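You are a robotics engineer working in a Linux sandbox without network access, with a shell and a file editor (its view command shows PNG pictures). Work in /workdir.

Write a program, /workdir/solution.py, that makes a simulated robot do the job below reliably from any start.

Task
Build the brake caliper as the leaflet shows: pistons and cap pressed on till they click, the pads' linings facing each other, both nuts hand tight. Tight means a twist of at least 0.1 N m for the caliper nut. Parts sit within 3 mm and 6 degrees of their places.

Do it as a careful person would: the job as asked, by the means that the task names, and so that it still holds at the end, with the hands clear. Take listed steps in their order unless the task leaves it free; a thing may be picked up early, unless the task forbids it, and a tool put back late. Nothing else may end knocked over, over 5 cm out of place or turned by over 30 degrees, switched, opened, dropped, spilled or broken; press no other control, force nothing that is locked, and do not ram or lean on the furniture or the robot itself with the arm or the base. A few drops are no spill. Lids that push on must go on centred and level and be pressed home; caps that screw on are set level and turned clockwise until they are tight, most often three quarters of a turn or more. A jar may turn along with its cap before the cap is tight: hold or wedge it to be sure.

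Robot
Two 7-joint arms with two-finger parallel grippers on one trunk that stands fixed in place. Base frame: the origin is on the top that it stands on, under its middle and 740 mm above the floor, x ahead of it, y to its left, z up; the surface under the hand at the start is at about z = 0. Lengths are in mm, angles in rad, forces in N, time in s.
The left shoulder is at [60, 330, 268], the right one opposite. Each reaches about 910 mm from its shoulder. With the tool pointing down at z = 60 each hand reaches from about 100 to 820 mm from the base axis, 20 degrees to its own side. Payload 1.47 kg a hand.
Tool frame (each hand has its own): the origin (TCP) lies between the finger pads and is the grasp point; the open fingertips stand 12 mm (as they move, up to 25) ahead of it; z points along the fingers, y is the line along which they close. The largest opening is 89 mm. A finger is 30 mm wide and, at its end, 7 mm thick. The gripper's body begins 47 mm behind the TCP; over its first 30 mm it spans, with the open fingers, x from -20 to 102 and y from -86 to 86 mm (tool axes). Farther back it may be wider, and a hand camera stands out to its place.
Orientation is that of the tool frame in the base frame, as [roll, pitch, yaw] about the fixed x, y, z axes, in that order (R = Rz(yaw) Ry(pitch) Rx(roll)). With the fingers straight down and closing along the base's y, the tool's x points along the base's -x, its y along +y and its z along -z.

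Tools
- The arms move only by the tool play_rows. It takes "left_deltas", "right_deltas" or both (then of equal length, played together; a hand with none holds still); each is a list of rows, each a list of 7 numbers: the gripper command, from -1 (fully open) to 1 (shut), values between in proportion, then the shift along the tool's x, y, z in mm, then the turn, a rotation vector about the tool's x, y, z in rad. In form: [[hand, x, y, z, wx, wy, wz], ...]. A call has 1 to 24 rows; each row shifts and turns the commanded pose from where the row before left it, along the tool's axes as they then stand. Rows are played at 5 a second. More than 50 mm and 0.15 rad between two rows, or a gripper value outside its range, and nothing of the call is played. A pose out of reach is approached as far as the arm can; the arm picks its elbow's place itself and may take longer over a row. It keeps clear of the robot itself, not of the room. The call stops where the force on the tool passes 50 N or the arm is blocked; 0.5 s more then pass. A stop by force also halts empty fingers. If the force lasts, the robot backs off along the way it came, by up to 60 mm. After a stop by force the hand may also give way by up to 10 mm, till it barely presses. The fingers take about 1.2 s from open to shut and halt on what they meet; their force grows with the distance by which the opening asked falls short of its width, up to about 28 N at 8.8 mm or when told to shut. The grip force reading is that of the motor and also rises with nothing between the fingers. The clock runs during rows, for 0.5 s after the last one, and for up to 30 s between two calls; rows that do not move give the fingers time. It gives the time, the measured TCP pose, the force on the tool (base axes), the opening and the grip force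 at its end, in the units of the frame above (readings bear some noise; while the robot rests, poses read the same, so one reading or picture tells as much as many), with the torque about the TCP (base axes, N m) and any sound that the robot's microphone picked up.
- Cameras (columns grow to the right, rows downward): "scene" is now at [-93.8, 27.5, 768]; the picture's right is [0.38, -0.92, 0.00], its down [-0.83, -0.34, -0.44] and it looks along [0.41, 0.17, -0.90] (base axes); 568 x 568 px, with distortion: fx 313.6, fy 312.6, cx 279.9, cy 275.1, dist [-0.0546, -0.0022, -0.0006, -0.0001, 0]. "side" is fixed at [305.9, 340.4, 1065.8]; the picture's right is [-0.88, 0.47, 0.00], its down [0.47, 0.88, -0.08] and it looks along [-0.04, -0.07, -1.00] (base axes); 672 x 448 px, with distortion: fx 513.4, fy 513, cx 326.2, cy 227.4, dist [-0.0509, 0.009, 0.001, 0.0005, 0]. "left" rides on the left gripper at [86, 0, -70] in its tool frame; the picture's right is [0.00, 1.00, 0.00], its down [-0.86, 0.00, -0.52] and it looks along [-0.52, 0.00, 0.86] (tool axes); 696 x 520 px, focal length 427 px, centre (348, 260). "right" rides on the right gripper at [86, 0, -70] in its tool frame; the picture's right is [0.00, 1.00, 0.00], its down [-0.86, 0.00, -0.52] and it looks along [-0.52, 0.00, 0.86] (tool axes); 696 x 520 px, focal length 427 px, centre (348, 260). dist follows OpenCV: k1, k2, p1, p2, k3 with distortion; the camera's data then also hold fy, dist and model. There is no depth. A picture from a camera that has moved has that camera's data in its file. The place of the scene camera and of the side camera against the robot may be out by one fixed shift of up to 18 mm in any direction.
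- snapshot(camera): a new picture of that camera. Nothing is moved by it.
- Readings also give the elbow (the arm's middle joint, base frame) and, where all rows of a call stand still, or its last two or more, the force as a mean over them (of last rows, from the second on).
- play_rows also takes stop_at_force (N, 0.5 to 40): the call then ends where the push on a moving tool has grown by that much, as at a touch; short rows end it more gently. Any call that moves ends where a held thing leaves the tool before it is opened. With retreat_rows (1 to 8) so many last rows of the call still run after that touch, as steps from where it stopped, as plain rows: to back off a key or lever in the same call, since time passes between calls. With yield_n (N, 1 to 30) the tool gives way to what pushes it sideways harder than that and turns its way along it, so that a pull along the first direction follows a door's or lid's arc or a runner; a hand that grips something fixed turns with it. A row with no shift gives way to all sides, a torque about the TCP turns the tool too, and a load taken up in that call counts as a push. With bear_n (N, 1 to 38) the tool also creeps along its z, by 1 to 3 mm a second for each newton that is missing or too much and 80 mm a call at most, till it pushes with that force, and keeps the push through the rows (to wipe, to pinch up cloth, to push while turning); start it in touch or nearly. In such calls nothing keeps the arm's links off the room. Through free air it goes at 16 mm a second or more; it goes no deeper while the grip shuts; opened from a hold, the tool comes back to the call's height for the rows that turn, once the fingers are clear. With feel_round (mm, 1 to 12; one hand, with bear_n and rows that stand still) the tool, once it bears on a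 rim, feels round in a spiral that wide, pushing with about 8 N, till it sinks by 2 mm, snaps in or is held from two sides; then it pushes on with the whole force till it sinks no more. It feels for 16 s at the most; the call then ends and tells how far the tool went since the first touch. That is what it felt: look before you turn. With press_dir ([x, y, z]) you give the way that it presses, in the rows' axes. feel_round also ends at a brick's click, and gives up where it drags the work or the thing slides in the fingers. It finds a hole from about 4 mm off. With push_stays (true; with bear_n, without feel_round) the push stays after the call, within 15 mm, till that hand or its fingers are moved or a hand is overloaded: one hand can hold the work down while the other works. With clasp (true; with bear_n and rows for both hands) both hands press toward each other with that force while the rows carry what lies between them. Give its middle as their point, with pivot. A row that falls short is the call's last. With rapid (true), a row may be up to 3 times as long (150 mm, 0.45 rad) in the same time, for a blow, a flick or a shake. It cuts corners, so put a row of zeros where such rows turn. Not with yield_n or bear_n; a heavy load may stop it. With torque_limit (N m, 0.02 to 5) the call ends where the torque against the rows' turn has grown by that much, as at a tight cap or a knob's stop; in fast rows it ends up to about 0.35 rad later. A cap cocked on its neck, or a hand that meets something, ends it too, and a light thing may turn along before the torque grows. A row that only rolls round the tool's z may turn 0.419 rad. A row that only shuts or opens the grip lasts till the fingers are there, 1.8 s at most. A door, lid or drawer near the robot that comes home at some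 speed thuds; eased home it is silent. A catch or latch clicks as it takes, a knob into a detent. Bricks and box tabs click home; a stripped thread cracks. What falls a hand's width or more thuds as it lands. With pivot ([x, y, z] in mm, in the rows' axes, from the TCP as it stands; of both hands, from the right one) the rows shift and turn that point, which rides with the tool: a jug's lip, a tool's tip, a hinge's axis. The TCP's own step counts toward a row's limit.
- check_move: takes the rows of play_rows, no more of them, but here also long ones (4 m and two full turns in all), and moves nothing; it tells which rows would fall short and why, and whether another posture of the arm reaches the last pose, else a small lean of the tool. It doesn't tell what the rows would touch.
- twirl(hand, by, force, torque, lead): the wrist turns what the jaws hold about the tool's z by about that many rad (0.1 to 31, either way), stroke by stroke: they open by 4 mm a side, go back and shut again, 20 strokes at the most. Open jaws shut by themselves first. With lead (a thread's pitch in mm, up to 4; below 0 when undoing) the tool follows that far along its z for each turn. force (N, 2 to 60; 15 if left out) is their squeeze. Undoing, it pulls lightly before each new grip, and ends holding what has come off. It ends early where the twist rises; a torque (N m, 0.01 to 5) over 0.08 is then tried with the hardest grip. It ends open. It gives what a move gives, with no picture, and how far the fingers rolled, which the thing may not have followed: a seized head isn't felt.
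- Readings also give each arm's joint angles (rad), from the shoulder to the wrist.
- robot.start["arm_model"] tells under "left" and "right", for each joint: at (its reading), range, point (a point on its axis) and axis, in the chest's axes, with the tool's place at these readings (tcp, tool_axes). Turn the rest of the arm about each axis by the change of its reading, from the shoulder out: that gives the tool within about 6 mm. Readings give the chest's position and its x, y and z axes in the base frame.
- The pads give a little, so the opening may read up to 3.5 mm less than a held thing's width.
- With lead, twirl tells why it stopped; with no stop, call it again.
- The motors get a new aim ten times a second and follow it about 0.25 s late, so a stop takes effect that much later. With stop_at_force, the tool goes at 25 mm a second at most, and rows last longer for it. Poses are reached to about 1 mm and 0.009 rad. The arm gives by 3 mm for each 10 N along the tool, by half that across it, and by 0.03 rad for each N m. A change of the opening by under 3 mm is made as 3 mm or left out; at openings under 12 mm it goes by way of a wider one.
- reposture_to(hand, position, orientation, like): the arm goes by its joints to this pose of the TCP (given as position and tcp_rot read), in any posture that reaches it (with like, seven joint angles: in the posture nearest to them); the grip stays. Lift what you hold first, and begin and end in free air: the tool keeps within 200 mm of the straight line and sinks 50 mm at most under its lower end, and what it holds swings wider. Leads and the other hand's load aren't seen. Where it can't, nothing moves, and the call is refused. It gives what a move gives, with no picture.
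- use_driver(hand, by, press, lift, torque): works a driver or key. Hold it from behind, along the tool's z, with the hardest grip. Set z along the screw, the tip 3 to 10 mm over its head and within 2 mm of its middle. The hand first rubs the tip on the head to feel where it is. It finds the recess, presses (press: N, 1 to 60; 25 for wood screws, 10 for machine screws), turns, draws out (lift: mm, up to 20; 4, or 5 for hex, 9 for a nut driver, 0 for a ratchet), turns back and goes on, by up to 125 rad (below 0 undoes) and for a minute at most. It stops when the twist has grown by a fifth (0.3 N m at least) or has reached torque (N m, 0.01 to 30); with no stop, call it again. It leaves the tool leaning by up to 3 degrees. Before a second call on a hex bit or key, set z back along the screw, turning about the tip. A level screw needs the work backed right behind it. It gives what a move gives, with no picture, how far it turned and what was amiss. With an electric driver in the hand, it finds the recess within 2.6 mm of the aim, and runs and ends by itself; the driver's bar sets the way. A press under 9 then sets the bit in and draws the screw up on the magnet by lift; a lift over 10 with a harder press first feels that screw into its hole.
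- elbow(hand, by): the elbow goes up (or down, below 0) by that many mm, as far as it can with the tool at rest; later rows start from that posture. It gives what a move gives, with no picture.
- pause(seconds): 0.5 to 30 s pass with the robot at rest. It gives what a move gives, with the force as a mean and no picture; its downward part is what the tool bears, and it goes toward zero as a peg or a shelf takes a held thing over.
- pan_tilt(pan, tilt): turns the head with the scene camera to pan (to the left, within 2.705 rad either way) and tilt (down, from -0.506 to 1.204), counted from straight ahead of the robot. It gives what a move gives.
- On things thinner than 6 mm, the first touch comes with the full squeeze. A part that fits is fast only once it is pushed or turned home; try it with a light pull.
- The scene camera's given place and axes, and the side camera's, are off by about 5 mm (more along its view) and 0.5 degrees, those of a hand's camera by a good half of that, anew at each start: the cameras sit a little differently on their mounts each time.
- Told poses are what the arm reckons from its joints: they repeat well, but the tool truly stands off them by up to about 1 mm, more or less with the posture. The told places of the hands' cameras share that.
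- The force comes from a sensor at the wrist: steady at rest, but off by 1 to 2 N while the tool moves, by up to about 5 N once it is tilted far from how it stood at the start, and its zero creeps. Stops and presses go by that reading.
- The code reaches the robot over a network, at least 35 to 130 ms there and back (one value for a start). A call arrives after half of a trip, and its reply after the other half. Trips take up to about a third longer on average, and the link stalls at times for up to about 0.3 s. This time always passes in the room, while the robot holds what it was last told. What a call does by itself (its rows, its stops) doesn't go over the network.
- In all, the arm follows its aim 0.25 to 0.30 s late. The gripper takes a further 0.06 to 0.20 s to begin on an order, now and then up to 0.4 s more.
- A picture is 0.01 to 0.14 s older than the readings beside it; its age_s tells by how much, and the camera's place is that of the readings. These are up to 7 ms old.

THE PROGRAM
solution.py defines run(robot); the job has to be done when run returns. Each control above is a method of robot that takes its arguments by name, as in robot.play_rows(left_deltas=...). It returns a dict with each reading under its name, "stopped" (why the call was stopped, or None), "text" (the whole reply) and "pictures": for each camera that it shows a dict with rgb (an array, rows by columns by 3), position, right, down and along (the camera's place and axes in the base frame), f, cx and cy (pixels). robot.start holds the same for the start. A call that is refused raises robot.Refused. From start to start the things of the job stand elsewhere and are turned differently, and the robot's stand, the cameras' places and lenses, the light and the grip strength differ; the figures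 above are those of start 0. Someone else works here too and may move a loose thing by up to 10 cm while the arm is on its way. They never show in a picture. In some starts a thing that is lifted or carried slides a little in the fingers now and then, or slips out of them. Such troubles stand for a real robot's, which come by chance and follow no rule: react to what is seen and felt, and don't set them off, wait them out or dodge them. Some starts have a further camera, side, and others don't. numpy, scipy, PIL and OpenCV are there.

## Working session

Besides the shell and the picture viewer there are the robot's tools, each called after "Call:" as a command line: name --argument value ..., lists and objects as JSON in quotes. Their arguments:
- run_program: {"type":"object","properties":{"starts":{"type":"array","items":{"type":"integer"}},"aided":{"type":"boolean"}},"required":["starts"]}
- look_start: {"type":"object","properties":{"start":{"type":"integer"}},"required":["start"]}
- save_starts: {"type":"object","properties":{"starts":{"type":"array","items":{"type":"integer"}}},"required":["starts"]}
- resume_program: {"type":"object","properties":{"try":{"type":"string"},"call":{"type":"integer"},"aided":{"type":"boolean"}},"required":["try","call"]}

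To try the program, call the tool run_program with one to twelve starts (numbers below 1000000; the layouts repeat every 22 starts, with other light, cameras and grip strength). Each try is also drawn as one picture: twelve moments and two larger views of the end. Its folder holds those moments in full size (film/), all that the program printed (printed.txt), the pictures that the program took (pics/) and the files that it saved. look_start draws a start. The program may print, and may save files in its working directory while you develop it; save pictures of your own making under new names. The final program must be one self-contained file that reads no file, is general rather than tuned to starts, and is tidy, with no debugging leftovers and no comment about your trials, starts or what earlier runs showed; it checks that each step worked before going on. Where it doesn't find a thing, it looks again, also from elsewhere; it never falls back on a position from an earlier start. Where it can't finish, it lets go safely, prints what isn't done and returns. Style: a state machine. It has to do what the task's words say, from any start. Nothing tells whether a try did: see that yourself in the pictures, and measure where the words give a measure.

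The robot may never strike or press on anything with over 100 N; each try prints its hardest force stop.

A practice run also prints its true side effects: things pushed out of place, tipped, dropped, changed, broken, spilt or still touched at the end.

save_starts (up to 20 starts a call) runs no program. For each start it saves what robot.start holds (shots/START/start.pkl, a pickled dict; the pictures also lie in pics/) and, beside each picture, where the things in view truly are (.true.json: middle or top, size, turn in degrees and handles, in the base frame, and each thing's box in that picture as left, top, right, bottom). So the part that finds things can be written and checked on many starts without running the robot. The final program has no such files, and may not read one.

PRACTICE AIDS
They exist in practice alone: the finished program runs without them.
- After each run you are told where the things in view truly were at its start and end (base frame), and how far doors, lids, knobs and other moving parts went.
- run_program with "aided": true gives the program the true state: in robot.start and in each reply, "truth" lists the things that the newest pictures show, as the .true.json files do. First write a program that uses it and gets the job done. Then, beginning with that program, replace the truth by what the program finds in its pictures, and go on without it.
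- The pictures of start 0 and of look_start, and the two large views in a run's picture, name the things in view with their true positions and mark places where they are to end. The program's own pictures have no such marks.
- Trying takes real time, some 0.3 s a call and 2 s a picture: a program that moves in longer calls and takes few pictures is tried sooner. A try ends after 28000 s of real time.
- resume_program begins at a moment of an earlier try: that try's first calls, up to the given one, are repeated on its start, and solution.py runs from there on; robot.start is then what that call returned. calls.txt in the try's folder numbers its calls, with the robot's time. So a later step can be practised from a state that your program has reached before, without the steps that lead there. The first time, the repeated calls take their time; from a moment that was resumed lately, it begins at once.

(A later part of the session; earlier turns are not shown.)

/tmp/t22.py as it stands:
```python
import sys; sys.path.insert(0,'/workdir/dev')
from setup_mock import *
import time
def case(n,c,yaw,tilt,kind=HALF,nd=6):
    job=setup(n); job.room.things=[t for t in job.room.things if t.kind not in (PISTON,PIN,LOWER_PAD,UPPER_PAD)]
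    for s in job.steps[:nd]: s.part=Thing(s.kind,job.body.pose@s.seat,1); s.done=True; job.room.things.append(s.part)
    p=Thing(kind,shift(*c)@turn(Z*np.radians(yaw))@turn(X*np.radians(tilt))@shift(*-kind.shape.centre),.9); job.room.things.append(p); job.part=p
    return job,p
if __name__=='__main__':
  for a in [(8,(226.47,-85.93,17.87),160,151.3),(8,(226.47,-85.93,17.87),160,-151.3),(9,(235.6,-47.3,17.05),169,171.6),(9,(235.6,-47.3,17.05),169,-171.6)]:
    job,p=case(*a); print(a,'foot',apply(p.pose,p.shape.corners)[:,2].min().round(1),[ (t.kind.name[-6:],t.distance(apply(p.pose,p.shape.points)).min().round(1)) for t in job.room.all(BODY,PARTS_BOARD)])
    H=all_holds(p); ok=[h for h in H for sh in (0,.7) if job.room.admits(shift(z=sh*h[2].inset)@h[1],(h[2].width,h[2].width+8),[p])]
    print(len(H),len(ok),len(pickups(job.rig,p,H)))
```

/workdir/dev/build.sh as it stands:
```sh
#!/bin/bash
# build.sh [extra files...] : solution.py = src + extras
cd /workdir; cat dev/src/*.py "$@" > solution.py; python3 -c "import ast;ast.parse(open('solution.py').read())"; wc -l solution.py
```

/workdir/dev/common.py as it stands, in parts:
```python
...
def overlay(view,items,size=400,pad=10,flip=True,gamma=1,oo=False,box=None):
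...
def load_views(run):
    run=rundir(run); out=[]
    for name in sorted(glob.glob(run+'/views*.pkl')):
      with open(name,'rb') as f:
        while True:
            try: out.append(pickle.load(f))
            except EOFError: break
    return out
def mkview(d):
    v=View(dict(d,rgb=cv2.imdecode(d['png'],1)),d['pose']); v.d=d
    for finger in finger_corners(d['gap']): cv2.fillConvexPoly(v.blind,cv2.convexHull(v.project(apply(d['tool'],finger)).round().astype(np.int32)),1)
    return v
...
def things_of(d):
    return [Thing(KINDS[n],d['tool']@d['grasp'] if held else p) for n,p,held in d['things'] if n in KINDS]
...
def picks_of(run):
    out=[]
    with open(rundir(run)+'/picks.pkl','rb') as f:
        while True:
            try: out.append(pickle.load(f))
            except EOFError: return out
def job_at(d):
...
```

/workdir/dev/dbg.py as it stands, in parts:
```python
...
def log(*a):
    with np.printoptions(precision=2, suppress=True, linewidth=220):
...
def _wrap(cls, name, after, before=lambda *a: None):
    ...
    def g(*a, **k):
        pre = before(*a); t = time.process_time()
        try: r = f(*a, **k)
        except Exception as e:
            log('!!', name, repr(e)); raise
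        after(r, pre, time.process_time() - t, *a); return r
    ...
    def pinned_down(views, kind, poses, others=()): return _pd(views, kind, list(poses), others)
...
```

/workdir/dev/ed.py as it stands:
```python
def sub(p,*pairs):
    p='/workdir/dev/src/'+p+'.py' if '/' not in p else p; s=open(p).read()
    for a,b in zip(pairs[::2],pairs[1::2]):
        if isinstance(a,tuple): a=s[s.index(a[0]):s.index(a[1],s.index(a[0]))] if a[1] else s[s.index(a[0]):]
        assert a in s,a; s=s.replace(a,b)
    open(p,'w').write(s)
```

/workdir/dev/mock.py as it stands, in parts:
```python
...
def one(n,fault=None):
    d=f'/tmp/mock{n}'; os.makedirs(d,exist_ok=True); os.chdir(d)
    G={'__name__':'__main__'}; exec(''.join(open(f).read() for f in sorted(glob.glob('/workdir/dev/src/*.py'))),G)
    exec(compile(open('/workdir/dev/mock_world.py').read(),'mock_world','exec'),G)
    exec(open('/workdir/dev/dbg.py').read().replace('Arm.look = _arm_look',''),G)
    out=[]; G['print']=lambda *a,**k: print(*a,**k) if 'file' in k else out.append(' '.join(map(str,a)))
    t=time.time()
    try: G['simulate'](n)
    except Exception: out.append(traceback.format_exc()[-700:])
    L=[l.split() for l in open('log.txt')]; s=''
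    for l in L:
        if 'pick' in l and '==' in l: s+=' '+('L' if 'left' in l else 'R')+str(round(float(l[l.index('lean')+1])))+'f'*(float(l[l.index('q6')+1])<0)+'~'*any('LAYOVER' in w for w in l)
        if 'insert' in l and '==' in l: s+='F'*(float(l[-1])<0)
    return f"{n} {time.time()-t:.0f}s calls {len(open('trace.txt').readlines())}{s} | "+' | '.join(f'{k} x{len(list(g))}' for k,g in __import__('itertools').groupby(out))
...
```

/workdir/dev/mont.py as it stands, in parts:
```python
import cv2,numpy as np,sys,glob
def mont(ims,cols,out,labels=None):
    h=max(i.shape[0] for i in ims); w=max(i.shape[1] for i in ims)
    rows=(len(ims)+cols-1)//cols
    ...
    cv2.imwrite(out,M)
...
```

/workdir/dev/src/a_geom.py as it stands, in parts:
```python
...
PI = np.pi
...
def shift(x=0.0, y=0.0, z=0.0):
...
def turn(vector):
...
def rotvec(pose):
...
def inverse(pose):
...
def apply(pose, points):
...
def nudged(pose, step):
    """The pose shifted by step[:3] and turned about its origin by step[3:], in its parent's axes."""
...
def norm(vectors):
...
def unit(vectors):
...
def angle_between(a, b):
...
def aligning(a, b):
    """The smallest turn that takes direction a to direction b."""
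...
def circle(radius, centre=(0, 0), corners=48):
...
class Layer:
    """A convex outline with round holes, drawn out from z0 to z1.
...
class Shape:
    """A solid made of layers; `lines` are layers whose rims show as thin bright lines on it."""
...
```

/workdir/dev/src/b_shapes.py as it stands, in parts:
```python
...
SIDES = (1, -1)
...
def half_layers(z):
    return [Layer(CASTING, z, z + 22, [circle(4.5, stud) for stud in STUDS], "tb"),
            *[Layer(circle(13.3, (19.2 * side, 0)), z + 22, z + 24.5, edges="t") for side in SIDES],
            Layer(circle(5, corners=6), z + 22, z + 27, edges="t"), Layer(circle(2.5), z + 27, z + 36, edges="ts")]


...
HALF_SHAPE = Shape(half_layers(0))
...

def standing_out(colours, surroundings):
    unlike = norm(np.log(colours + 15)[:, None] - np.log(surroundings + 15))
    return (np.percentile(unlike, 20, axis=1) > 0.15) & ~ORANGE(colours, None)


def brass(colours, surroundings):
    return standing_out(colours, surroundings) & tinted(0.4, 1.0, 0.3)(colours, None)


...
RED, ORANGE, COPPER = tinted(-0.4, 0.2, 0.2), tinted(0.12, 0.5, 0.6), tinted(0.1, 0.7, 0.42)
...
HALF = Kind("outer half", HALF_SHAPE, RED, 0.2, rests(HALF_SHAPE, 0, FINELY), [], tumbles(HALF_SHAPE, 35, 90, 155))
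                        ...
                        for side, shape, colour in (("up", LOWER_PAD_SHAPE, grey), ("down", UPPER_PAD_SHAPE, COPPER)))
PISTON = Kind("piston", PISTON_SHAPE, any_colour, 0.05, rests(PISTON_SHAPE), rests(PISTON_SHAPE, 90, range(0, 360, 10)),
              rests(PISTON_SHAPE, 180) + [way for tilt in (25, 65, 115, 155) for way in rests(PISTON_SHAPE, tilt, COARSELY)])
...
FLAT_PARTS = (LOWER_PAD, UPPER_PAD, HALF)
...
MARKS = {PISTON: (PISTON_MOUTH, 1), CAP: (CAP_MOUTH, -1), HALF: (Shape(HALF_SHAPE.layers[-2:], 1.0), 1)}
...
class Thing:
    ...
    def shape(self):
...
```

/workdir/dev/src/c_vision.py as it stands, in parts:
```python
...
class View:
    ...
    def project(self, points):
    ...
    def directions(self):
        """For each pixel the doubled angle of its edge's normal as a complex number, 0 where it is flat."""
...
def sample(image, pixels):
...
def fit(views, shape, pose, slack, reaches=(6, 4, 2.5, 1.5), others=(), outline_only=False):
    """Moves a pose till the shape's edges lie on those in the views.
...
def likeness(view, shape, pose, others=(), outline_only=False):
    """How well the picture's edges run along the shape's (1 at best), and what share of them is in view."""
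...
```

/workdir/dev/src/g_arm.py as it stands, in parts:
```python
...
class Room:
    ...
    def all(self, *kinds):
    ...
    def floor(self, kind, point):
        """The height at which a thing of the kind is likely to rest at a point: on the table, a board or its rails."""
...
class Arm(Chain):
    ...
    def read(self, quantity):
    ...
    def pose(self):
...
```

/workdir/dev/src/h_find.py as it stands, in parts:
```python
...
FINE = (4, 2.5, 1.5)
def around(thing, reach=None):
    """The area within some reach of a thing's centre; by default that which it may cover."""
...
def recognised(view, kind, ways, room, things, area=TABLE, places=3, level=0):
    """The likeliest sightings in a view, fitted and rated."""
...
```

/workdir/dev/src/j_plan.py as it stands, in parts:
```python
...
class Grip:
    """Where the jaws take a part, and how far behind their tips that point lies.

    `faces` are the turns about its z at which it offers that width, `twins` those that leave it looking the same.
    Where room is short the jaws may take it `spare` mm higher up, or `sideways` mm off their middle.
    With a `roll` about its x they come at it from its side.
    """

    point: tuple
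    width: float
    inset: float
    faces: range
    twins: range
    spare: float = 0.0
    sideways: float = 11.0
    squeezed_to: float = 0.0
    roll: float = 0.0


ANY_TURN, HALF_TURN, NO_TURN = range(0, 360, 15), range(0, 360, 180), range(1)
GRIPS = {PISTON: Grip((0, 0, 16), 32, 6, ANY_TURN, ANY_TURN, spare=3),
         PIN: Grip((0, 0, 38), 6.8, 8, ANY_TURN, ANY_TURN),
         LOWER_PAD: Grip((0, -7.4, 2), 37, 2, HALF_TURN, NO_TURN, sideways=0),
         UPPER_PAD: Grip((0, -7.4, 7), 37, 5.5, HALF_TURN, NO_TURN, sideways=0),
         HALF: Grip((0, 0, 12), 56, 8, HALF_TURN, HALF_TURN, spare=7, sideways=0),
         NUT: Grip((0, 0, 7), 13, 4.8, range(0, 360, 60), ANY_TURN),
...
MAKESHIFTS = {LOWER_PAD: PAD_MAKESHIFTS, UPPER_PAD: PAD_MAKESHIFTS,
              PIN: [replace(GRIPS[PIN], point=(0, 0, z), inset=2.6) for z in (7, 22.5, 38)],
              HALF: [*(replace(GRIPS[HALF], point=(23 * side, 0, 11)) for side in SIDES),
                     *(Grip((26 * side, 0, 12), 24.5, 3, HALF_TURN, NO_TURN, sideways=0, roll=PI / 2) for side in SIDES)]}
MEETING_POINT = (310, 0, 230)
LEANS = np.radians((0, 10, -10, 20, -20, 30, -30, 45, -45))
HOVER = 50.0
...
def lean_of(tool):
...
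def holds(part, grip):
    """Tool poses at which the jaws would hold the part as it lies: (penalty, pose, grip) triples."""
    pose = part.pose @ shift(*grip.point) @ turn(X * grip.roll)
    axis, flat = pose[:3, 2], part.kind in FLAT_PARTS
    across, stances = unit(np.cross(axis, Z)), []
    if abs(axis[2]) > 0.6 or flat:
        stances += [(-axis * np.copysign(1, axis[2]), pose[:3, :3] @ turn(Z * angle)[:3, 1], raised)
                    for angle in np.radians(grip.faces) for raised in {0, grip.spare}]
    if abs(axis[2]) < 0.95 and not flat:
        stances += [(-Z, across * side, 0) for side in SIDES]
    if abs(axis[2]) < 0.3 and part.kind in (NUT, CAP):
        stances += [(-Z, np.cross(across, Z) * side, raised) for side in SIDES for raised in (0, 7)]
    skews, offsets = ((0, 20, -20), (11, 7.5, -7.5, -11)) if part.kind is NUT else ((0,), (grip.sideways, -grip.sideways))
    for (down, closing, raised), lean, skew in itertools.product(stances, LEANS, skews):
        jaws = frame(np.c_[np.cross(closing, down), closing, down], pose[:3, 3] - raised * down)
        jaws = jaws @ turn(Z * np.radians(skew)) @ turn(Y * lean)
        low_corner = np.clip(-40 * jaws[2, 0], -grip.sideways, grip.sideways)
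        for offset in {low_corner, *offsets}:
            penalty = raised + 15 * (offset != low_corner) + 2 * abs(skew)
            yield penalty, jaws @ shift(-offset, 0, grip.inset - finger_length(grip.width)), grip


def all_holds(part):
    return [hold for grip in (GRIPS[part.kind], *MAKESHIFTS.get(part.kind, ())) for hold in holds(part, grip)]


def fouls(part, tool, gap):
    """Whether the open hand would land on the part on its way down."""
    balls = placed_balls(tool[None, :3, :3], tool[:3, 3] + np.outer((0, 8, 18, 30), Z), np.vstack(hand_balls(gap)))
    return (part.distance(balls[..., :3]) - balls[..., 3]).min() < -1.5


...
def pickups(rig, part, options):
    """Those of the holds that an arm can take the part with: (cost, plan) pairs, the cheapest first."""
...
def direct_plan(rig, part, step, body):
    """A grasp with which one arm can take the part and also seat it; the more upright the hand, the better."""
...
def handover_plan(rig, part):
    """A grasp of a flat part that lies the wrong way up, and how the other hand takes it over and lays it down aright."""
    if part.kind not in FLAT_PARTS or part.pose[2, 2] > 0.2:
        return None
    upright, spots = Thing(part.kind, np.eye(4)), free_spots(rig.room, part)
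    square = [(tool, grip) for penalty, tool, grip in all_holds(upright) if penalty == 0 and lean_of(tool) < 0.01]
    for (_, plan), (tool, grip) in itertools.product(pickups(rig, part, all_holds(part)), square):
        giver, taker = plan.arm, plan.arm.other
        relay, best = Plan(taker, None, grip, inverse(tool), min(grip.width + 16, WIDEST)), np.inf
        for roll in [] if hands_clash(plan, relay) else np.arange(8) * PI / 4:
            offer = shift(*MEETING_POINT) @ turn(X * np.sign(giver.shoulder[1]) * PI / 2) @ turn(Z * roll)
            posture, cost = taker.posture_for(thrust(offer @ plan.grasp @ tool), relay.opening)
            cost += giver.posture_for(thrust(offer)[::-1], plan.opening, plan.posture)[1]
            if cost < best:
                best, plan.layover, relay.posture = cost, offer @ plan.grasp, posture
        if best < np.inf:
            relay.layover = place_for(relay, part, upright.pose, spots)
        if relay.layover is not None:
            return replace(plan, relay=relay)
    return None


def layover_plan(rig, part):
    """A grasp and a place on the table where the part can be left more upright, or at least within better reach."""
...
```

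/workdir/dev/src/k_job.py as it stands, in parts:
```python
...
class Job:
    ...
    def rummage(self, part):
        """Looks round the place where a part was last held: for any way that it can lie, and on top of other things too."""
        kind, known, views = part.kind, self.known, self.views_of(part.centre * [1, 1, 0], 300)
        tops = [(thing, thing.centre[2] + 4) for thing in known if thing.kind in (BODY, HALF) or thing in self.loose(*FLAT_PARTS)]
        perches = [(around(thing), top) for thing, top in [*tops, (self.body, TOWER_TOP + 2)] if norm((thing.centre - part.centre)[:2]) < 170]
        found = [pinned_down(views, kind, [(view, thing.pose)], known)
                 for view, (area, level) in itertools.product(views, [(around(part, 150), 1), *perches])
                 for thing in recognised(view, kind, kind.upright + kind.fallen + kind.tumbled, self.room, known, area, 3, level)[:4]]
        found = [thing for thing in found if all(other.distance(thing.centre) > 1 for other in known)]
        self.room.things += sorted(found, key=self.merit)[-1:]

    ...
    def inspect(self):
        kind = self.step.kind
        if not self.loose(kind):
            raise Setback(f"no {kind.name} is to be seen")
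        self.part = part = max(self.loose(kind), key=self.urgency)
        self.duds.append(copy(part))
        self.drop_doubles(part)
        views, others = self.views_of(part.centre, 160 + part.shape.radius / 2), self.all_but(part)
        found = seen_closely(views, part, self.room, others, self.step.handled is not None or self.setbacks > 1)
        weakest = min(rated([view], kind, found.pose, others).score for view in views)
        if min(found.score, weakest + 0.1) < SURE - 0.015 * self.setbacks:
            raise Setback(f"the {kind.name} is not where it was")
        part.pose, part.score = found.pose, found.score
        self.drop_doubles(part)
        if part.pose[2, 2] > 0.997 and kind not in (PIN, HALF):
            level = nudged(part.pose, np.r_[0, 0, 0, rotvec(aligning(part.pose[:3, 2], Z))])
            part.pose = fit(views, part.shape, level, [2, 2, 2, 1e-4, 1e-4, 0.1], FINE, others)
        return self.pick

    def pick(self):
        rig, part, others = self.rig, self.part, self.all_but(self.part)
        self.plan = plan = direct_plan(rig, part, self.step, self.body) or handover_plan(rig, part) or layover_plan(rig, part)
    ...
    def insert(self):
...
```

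```bash
cd /workdir/dev; python3 - <<'E'
from ed import sub
sub('b_shapes',('def standing_out','def brass'),'''def unlikeness(colours, surroundings):
    return np.percentile(norm(np.log(colours + 15)[:, None] - np.log(surroundings + 15)), 20, axis=1)


def standing_out(colours, surroundings):
    return (unlikeness(colours, surroundings) > 0.15) & ~ORANGE(colours, None)


def chrome(colours, surroundings):
    """Much of it mirrors its surroundings, but not all."""
    return np.minimum(1, 2.5 * np.mean(unlikeness(colours, surroundings) > 0.25))


''','PISTON_SHAPE, any_colour','PISTON_SHAPE, chrome')
sub('k_job',('''            level = nudged(part.pose''','        return self.pick'),
'''            level = nudged(part.pose, np.r_[0, 0, 0, rotvec(aligning(part.pose[:3, 2], Z))])
            part.pose = fit(views, part.shape, level, [2, 2, 2, 1e-4, 1e-4, 0.1], FINE, others)
            afloat = part.pose[2, 3] - self.room.floor(kind, part.centre)
            if abs(afloat) < 6:
                part.pose = shift(z=np.clip(afloat, -1.2, 1.2) - afloat) @ part.pose
''',
('''        found = [pinned_down(views, kind, [(view, thing.pose)], known)''','        found = [thing for thing in found'),
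'''        tilts = [list(ways) for _, ways in itertools.groupby(kind.upright + kind.fallen + kind.tumbled, lambda way: round(way[2, 2], 2))]
        found = [pinned_down(views, kind, [(view, thing.pose)], known)
                 for view, ways, (area, level) in itertools.product(views, tilts, [(around(part, 150), 1), *perches])
                 for thing in recognised(view, kind, ways, self.room, known, area, 3, level)[:2] if thing.score > 0.3]
''')
sub('j_plan',
'''              HALF: [*(replace(GRIPS[HALF], point=(23 * side, 0, 11)) for side in SIDES),
''','''              HALF: [*(replace(GRIPS[HALF], point=(23 * side, 0, 11)) for side in SIDES),
                     *(replace(GRIPS[HALF], point=(x * side, 0, 11), width=width, rough=True)
                       for x, width in ((48, 56), (66, 43.5)) for side in SIDES),
''',
'''    With a `roll` about its x they come at it from its side.
''','''    With a `roll` about its x they come at it from its side. In a `rough` grip it may shift.
''',
'''    roll: float = 0.0
''','''    roll: float = 0.0
    rough: bool = False
''',
('def all_holds','def fouls'),'''def cornerwise(part, grip):
    """The grip made over for level jaws, which meet a tilted flat part at two of its edges."""
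    across = turn(Z * np.radians(grip.faces[0]))[:3, 1]
    slope = np.arctan(part.pose[2, :3] @ across / part.pose[2, 2])
    thickness = part.shape.layers[0].z1 - part.shape.layers[0].z0
    width, drop = turn(Z * -abs(slope))[:2, :2] @ (grip.width, thickness)
    return replace(grip, width=width, inset=abs(drop) / 2 + 4, spare=0, roll=slope * np.cross(Z, across), rough=True)


def all_holds(part):
    grips = [GRIPS[part.kind], *MAKESHIFTS.get(part.kind, ())]
    if part.kind in FLAT_PARTS and 0.7 < abs(part.pose[2, 2]) < 0.99:
        grips += [cornerwise(part, grip) for grip in grips if not any(grip.roll)]
    return [hold for grip in grips for hold in holds(part, grip)]


''',
'    roll: float = 0.0\n','    roll: tuple = (0, 0, 0)\n',
'With a `roll` about its x they come at it from its side.','A `roll` (a rotation vector) turns them away from its z.',
'roll=PI / 2)','roll=X * PI / 2)','turn(X * grip.roll)','turn(grip.roll)',
'penalty = raised + 15 * (offset != low_corner) + 2 * abs(skew)','penalty = raised + 15 * (offset != low_corner) + 2 * abs(skew) + grip.rough * (20 + abs(grip.point[0]))',
'''    for (_, plan), (tool, grip) in itertools.product(pickups(rig, part, all_holds(part)), square):''',
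'''    firm = [hold for hold in all_holds(part) if not hold[2].rough]
    for (_, plan), (tool, grip) in itertools.product(pickups(rig, part, firm), square):''')
E
cat > /tmp/t27.py <<'E'
exec(open('/tmp/t22.py').read().split("if __name__")[0])
def tl(p): return round(np.degrees(angle_between(p[:3,2],Z)))
def planned(job):
    t=time.time(); p=job.part
    try: pl=direct_plan(job.rig,p,job.step,job.body) or handover_plan(job.rig,p) or layover_plan(job.rig,p)
    except Setback as e: return f'NOWAY {time.time()-t:.0f}s'
    job.plan=pl; tool=p.pose@inverse(pl.grasp)
    return f"{pl.arm.name} {pl.grip.point} w{pl.grip.width:.0f} lean{np.degrees(lean_of(tool)):.0f} jaws{tool[2,1]:.2f} "+('direct' if pl.layover is None else 'handover' if pl.relay else f'layover{tl(pl.layover)} {pl.layover[:2,3].round()}')+f' {time.time()-t:.0f}s'
if __name__=='__main__':
  for job in [job_at(picks_of((34,360))[0]),case(9,(235.6,-47.3,17.05),169,171.6)[0],case(9,(235.6,-47.3,17.05),169,-171.6)[0]]:
    s=planned(job); print(s)
    if 'layover' in s: job.part.pose=job.plan.layover; print('   then',planned(job))
E
python3 /tmp/t27.py; for s in 360 361 362 363; do echo $s $(grep -c "NOT LEVEL" /workdir/runs/033_start$s/log.txt) $(grep -c "== pick" /workdir/runs/033_start$s/log.txt); grep -B1 "NOT LEVEL" /workdir/runs/033_start$s/log.txt | grep "== pick" | sed -E 's/.*== pick (.*) cpu[0-9]+ (\w+).*lean ([0-9]+).*q6 ([-0-9.]+).*/\1 \2 \3 \4;/' | tr '\n' ' '; echo; done
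```

```text
left (0, 0, 12) w60 lean0 jaws0.00 layover151 [332. 443.] 12s
   then left (23, 0, 11) w56 lean35 jaws0.48 handover 4s
right (-66, 0, 11) w44 lean13 jaws-0.15 layover172 [ 301. -362.] 11s
   then right (-23, 0, 11) w56 lean22 jaws-0.15 handover 4s
right (-66, 0, 11) w44 lean31 jaws0.15 layover172 [ 301. -357.] 9s
   then right (-23, 0, 11) w56 lean22 jaws0.15 handover 4s
360 3 12
piston left 20 1.94; piston left 19 1.44; lining up right 0 1.05; 
361 2 10
piston right 9 1.06; piston right 18 0.81; 
362 11 16
piston left 19 1.62; piston left 10 1.29; piston left 0 -0.7; pin left 19 1.71; pin left 29 1.98; ning down right 9 1.06; ning down right 0 0.88; uter half left 34 1.07; nut left 0 0.67; 
363 11 17
piston left 20 1.69; piston left 20 1.36; piston left 0 1.66; pin left 20 1.61; lining up left 0 1.36; ning down left 0 1.69; ning down left 0 1.78; ning down left 34 1.11; ning down right 0 0.65; uter half right 13 1.04; 
```

```bash
cd /workdir/dev; python3 build_resume.py 361 6 212 12 175 234 -58 150 40 1
```

```text
2138 solution.py
```

Call:
resume_program --try "033_start361" --call 566 --aided true

```text
start 361: the program ran to its end; ended at 1811 s after 319 calls; force stops 0; side effects: none; picture: runs/036_start361/film.png
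truly, at the start (base frame, mm): caliper body middle [212.0, 12.0, 60.0], turned 175.0 degrees; pad pin middle [225.0, 240.0, 32.0], turned -90.0 degrees; brake pad middle [321.0, 340.0, 23.0], turned -90.0 degrees; pad pin middle [225.0, 200.0, 32.0], turned -90.0 degrees; brake pad middle [321.0, 230.0, 23.0], turned 90.0 degrees; outer caliper half middle [304.0, -275.0, 25.0], turned 145.0 degrees; brake piston middle [225.0, 360.0, 20.0], turned -90.0 degrees; caliper nut middle [243.0, -274.0, 8.0], turned 83.0 degrees; brake piston middle [258.0, 278.0, 20.0], turned 90.0 degrees; caliper nut middle [206.0, -153.0, 15.0], turned 133.0 degrees; bleed nipple cap middle [177.0, -251.0, 7.0], turned 49.0 degrees; brake caliper leaflet middle [535.0, 135.0, 133.0], turned -88.0 degrees; orange t-shirt middle [517.0, -198.0, 44.0], its own corners (two of the hem, then the upper outer ends) [[423.0, -206.0, 4.0], [527.0, -179.0, 2.0], [436.0, -327.0, 12.0], [448.0, -138.0, 1.0]], the middle of its top edge [627.0, -230.0, 5.0], 12% lying open; brake pad board middle [275.0, 285.0, 12.0], turned -90.0 degrees; caliper parts board middle [285.0, -165.0, 9.0], turned -89.0 degrees
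truly, at the end (base frame, mm): caliper body middle [212.0, 12.0, 60.0], turned 175.0 degrees; pad pin middle [237.0, -10.0, 61.0], turned -4.0 degrees; brake pad middle [213.0, 10.0, 65.0], turned 175.0 degrees; pad pin middle [185.0, -5.0, 61.0], turned -171.0 degrees; brake pad middle [213.0, 10.0, 74.0], turned -6.0 degrees; outer caliper half middle [213.0, -51.0, 31.0], turned 173.0 degrees; brake piston middle [231.0, 17.0, 49.0], turned -67.0 degrees; caliper nut middle [243.0, -274.0, 8.0], turned 83.0 degrees; brake piston middle [195.0, 20.0, 49.0], turned -120.0 degrees; caliper nut middle [205.0, -154.0, 15.0], turned 133.0 degrees; bleed nipple cap middle [177.0, -251.0, 7.0], turned 49.0 degrees; caliper parts board middle [285.0, -165.0, 9.0], turned -89.0 degrees; brake caliper leaflet middle [535.0, 135.0, 133.0], turned -88.0 degrees; orange t-shirt middle [517.0, -198.0, 44.0], its own corners (two of the hem, then the upper outer ends) [[423.0, -206.0, 4.0], [527.0, -179.0, 2.0], [436.0, -327.0, 12.0], [448.0, -138.0, 1.0]], the middle of its top edge [627.0, -230.0, 5.0], 12% lying open; brake pad board middle [275.0, 285.0, 12.0], turned -90.0 degrees
Setback: the fingers missed the outer half
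Setback: no way to take the outer half
Setback: no way to take the outer half
Setback: no way to take the outer half
Setback: no way to take the outer half
step done: False
```

```bash
cd /workdir; cat > dev/sl.sh <<'E'
#!/bin/bash
# sl.sh RUN START from to : short log
grep -v "pinned\|   body \|grasp \[\|release\|== check\|== recover\|NOT LEVEL\|TRUE\|== survey" /workdir/runs/$1_start$2/log.txt | sed -E 's/v[0-9]+ //g; s/ +/ /g; s/, /,/g; s/pad with its lining/pad/; s/array|np.float64|Setback//g; s/([0-9]\.[0-9])[0-9]( |\])/\1\2/g' | awk -v a=${3:-0} -v b=${4:-99999} '$1>=a && $1<=b' | cut -c1-${W:-150}
E
chmod +x dev/sl.sh; dev/sl.sh 036 361 | head -14; cd dev; cat > /tmp/t28.py <<'E'
import sys; sys.path.insert(0,'/workdir/dev')
from common import *
V=load_views((36,361)); ims=[]
for d in picks_of((36,361))[:2]:
    job=job_at(d); p=job.part; n=[i for i,v in enumerate(V) if v['t']<=d['t']][-2:]
    ims+=[overlay(mkview(V[i]),[(p.shape,p.pose)],450,70) for i in n]
mont(ims,2,'/workdir/v/a.png')
E
python3 /tmp/t28.py
```

```text
1096 == inspect uter half cpu6 [235.4 -49.3 31.4] tilt 8.9 score 0.68
1121 !! pick ('the fingers missed the outer half')
1121 !! pick ('the fingers missed the outer half')
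1236 == inspect uter half cpu6 [213.1 -50.1 30.8] tilt 8.5 score 0.7
1236 !! pick ('no way to take the outer half')
1236 !! pick ('no way to take the outer half')
1354 rummage cpu 85.5 [224.3 -56.3 42.5] 0.9 0.36
1393 == inspect uter half cpu4 [213.5 -50.4 31.4] tilt 7.8 score 0.69
1393 !! pick ('no way to take the outer half')
1393 !! pick ('no way to take the outer half')
1497 rummage cpu 70.8 [213.8 -47.8 16.2] -0.9 0.85
1537 == inspect uter half cpu6 [213.3 -50.0 30.3] tilt 8.8 score 0.72
1537 !! pick ('no way to take the outer half')
1537 !! pick ('no way to take the outer half')
```

View /workdir/v/a.png

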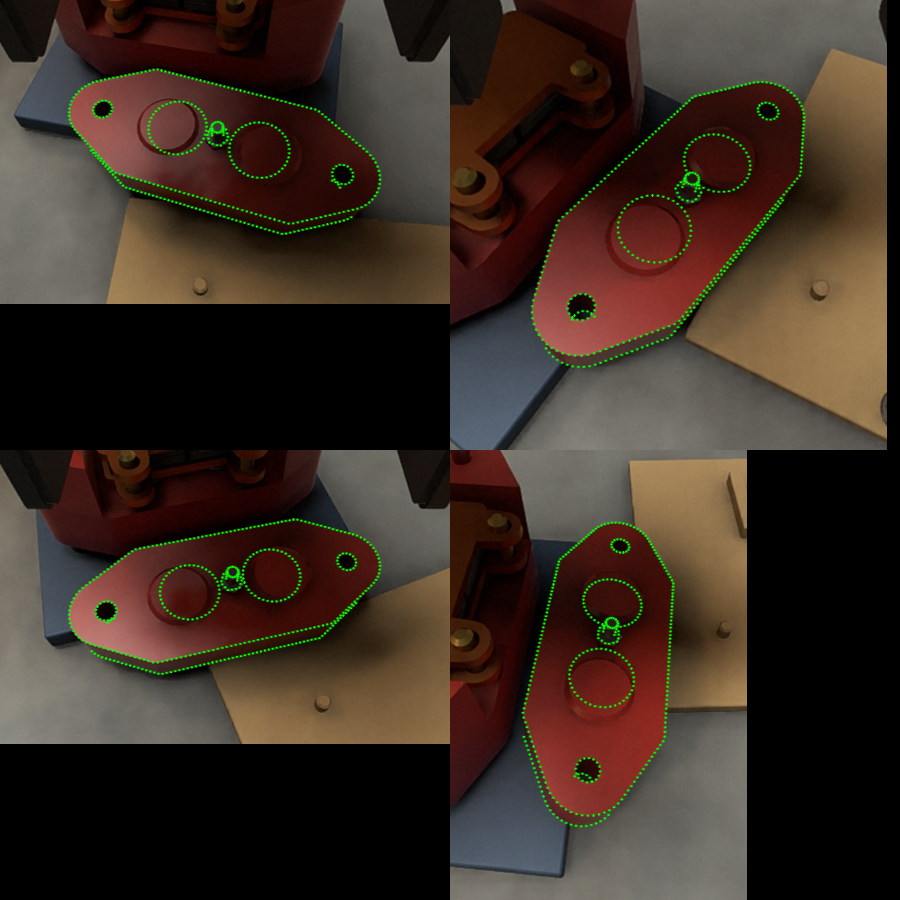

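```bash
cd /workdir/dev; cat > /tmp/t29.py <<'E'
import sys,re; sys.path.insert(0,'/workdir/dev')
from common import *
S=[]; PLAIN=Shape(HALF_SHAPE.layers[:1])
for run in sorted(set(os.path.dirname(f) for f in glob.glob('/workdir/runs/0[23]*/views*.pkl'))):
    L=open(run+'/log.txt').read(); V=load_views(run)
    for m in re.finditer(r'(\d+) == inspect uter half cpu\d+ \[.*\] tilt (\d+)',L):
        if int(m[2])>60: continue
        n=[i for i,v in enumerate(V) if v['t']<=int(m[1])+1][-2:]
        h=[t for t in things_of(V[min(n[1]+1,len(V)-1)]) if t.kind is HALF]
        if len(h)!=1: continue
        vs=[mkview(V[i]) for i in n]; P=fit(vs,PLAIN,h[0].pose,[3,3,3,.1,.1,.1],FINE); S.append((run[-12:],vs,P))
print(len(S))
def agree(v,P,pts,tan):
    px=v.project(apply(P,pts)); al=unit(v.project(apply(P,pts+tan))-px); nrm=al@[[0,1],[-1,0]]; e=(nrm@[1,-1j])**2
    d=sample(np.dstack([v.directions.real,v.directions.imag]).astype(np.float32),px); return ((d[:,0]+1j*d[:,1])*e).real.mean()
c=np.c_[circle(1),np.zeros(48)]; t=np.cross(Z,c); R={}
for xc in (18.5,19.5,20,20.5,21.5):
  for r in np.arange(10,17,.5):
    for z in (22,23,24,25,26,27): R[xc,r,z]=np.mean([agree(v,P,np.vstack([c*r+(xc,0,z),c*r+(-xc,0,z)]),np.vstack([t,t])) for _,vs,P in S for v in vs])
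for k in sorted(R,key=R.get)[::-1][:12]: print(tuple(map(float,k)),round(R[k],2),end='; ')
R={}
for r in np.arange(1,7,.5):
    for z in range(22,39): R[r,z]=np.mean([agree(v,P,c*r+(0,0,z),t) for _,vs,P in S for v in vs])
print()
for k in sorted(R,key=R.get)[::-1][:12]: print(tuple(map(float,k)),round(R[k],2),end='; ')
ims=[]
for _,vs,P in S[1::3][:8]:
    m=vs[0].project(apply(P,(0,0,24))); ims.append(overlay(vs[0],[(Shape([Layer(circle(.1),0,.1)]),P)],300,box=(*(m-85),*(m+85))))
mont(ims,4,'/workdir/v/a.png')
E
python3 /tmp/t29.py
```

```text
22
(21.5, 12.5, 23.0) 0.4; (21.5, 14.0, 25.0) 0.39; (21.5, 14.5, 25.0) 0.39; (21.5, 14.0, 26.0) 0.38; (21.5, 12.5, 24.0) 0.38; (21.5, 12.5, 22.0) 0.38; (21.5, 14.5, 24.0) 0.37; (21.5, 13.0, 23.0) 0.37; (21.5, 13.5, 26.0) 0.37; (21.5, 14.0, 24.0) 0.37; (21.5, 13.0, 22.0) 0.37; (21.5, 14.5, 26.0) 0.37; 
(2.0, 36.0) 0.7; (1.5, 36.0) 0.67; (3.0, 35.0) 0.63; (2.0, 37.0) 0.62; (2.5, 36.0) 0.59; (2.5, 35.0) 0.58; (2.0, 35.0) 0.54; (2.5, 37.0) 0.54; (3.0, 36.0) 0.53; (6.0, 24.0) 0.48; (3.5, 35.0) 0.48; (5.0, 27.0) 0.48; 
```

View /workdir/v/a.png

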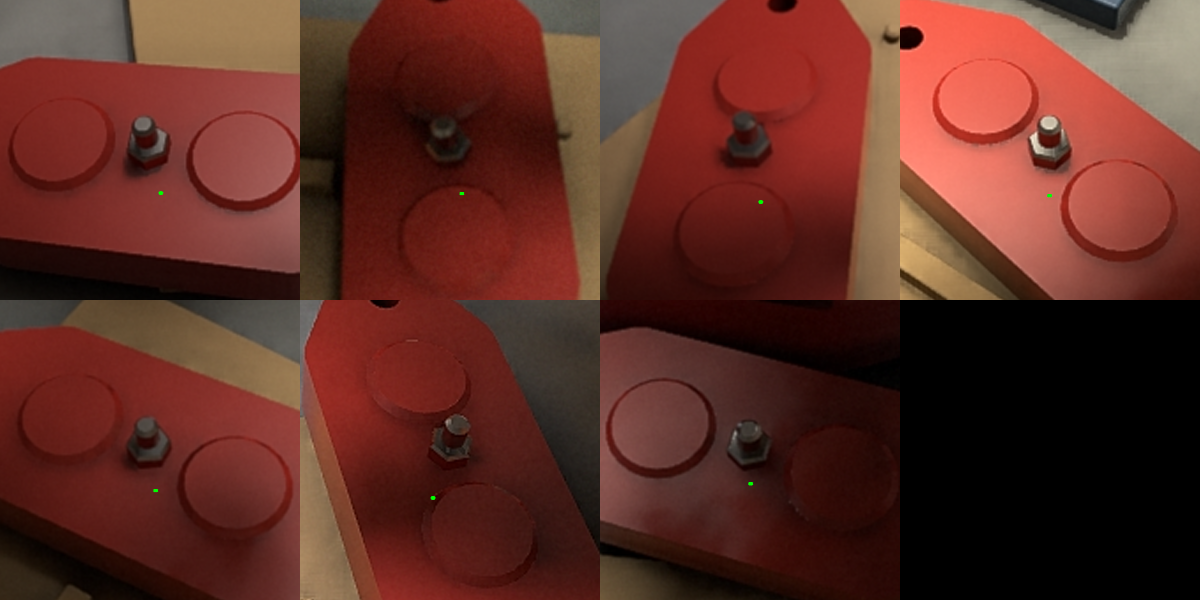

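```bash
cd /workdir/dev; python3 - <<'E'
s=open('/tmp/t29.py').read(); exec(s[:s.index('for xc in')])
for xc in (21.5,22,22.5,23):
  for r in np.arange(11,16,.5):
    for z in (22,23,24,25,26): R[xc,r,z]=np.mean([agree(v,P,np.vstack([c*r+(xc,0,z),c*r+(-xc,0,z)]),np.vstack([t,t])) for _,vs,P in S for v in vs])
for k in sorted(R,key=R.get)[::-1][:8]: print(tuple(map(float,k)),round(R[k],2),end='; ')
print(); R={}
for r in (5,5.5,6,6.5):
  for z in (25,26,27,28):
    for a in (0,PI/6):
      sh=Shape([Layer(apply(turn(Z*a),np.c_[circle(r,corners=6),np.zeros(6)])[:,:2],22,z,edges='tb')],1); R[r,z,round(a,1)]=np.mean([likeness(v,sh,P)[0] for _,vs,P in S for v in vs])
for k in sorted(R,key=R.get)[::-1][:5]: print(tuple(map(float,k)),round(R[k],2),end='; ')
print(); R={}
for r in (2.5,2.75,3,3.25,3.5):
  for z in (34,35,36):
      sh=Shape([Layer(circle(r),27,z,edges='ts')],1); R[r,z]=np.mean([likeness(v,sh,P)[0] for _,vs,P in S for v in vs])
for k in sorted(R,key=R.get)[::-1][:5]: print(tuple(map(float,k)),round(R[k],2),end='; ')
E
```

```text
22
(23.0, 13.5, 24.0) 0.61; (23.0, 13.0, 25.0) 0.61; (23.0, 14.0, 23.0) 0.6; (23.0, 13.0, 26.0) 0.6; (23.0, 13.5, 23.0) 0.6; (23.0, 12.5, 26.0) 0.59; (22.5, 13.5, 24.0) 0.59; (23.0, 12.5, 25.0) 0.58; 
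(5.5, 27.0, 0.5) 0.75; (6.0, 27.0, 0.5) 0.73; (5.5, 28.0, 0.5) 0.73; (5.0, 27.0, 0.5) 0.73; (5.5, 26.0, 0.5) 0.72; 
(2.5, 35.0) 0.81; (2.75, 35.0) 0.81; (2.5, 36.0) 0.8; (2.75, 36.0) 0.8; (3.0, 35.0) 0.79; 
```

```bash
cd /workdir/dev; python3 - <<'E'
from ed import sub
sub('b_shapes',"Layer(circle(13.3, (19.2 * side, 0)), z + 22, z + 24.5,","Layer(circle(12.8, (23 * side, 0)), z + 22, z + 25.5,",
"Layer(circle(5, corners=6), z + 22, z + 27, edges=\"t\"), Layer(circle(2.5), z + 27, z + 36, edges=\"ts\")]",
"Layer(circle(5.6, corners=12)[1::2], z + 22, z + 27, edges=\"t\"), Layer(circle(2.6), z + 27, z + 36, edges=\"ts\")]")
sub('j_plan',('''                     *(replace(GRIPS[HALF], point=(x * side''','''                     *(Grip((26'''),
'''                     *(replace(GRIPS[HALF], point=(46 * side, 0, 11), rough=True) for side in SIDES),
                     Grip((0, 0, 32), 5.5, 4, range(0, 360, 30), NO_TURN, sideways=0, rough=True),
''')
s=open('/tmp/t29.py').read(); exec(s[:s.index('def agree')])
M=MARKS[HALF][0]; A=[]
for _,vs,P in S:
    t=pinned_down(vs,HALF,[(vs[0],P)]); u=pinned_down(vs,HALF,[(vs[0],P@shift(z=22)@turn(X*PI))]); A.append([t.score,u.score,np.mean([likeness(v,M,t.pose)[0] for v in vs]),norm(t.pose[:3,3]-P[:3,3])])
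print(np.percentile(A,[0,10,50,100],axis=0))
V=load_views((34,360))
for d in picks_of((34,360)):
    p=job_at(d).part; vs=[mkview(v) for v in V if v['t']<=d['t']][-2:]; t=pinned_down(vs,HALF,[(vs[0],p.pose@shift(z=22)@turn(X*PI))]); print(p.score,t.score,[likeness(v,M,t.pose)[0] for v in vs])
exec(open('/tmp/t27.py').read().split("\nif __name__")[0])
for d in picks_of((36,361))[:2]:
    job=job_at(d); s=planned(job); print(s)
    if 'layover' in s: job.part.pose=job.plan.layover; print('   then',planned(job))
E
```

```text
22
[[0.75 0.8  0.69 0.01]
 [0.79 0.88 0.73 0.01]
 [0.86 0.9  0.82 0.02]
 [0.91 0.93 0.9  0.06]]
0.9100518355217433 0.6071400921088059 [0.09897790832159946, 0.11224990989133589]
0.9205334315240037 0.5912004740582641 [0.02509800978449455, 0.09930817174239305]
left (0, 0, 32) w6 lean19 jaws0.02 layover0 [ 300. -360.] 13s
   then right (0, 0, 12) w56 lean0 jaws-0.00 direct 0s
left (0, 0, 32) w6 lean6 jaws0.08 layover0 [ 300. -360.] 16s
   then right (0, 0, 12) w56 lean0 jaws-0.00 direct 0s
```

```bash
cd /workdir/dev; python3 - <<'E'
from ed import sub
sub('j_plan',"for grip in grips if not any(grip.roll)]","for grip in grips if not grip.rough and not any(grip.roll)]")
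sub('/workdir/dev/dbg.py',"log('!!', name, repr(e)); raise","before is globals().get('_dump') or log('!!', name, repr(e)); raise")
E
timeout 500 python3 mock.py 2 11; ./build.sh /workdir/dev/dbg.py; rm -rf /workdir/dev/src_037; cp -r src src_037
```

```text
2 49s calls 447 L0 L20 L20 L30 L0 L0 L0 L0 L0 L0 | The caliper is built. x1
11 69s calls 460 L0 L10 L20 L20 L0 L0 L12 R10 L10 R10 | The caliper is built. x1
2118 solution.py
```

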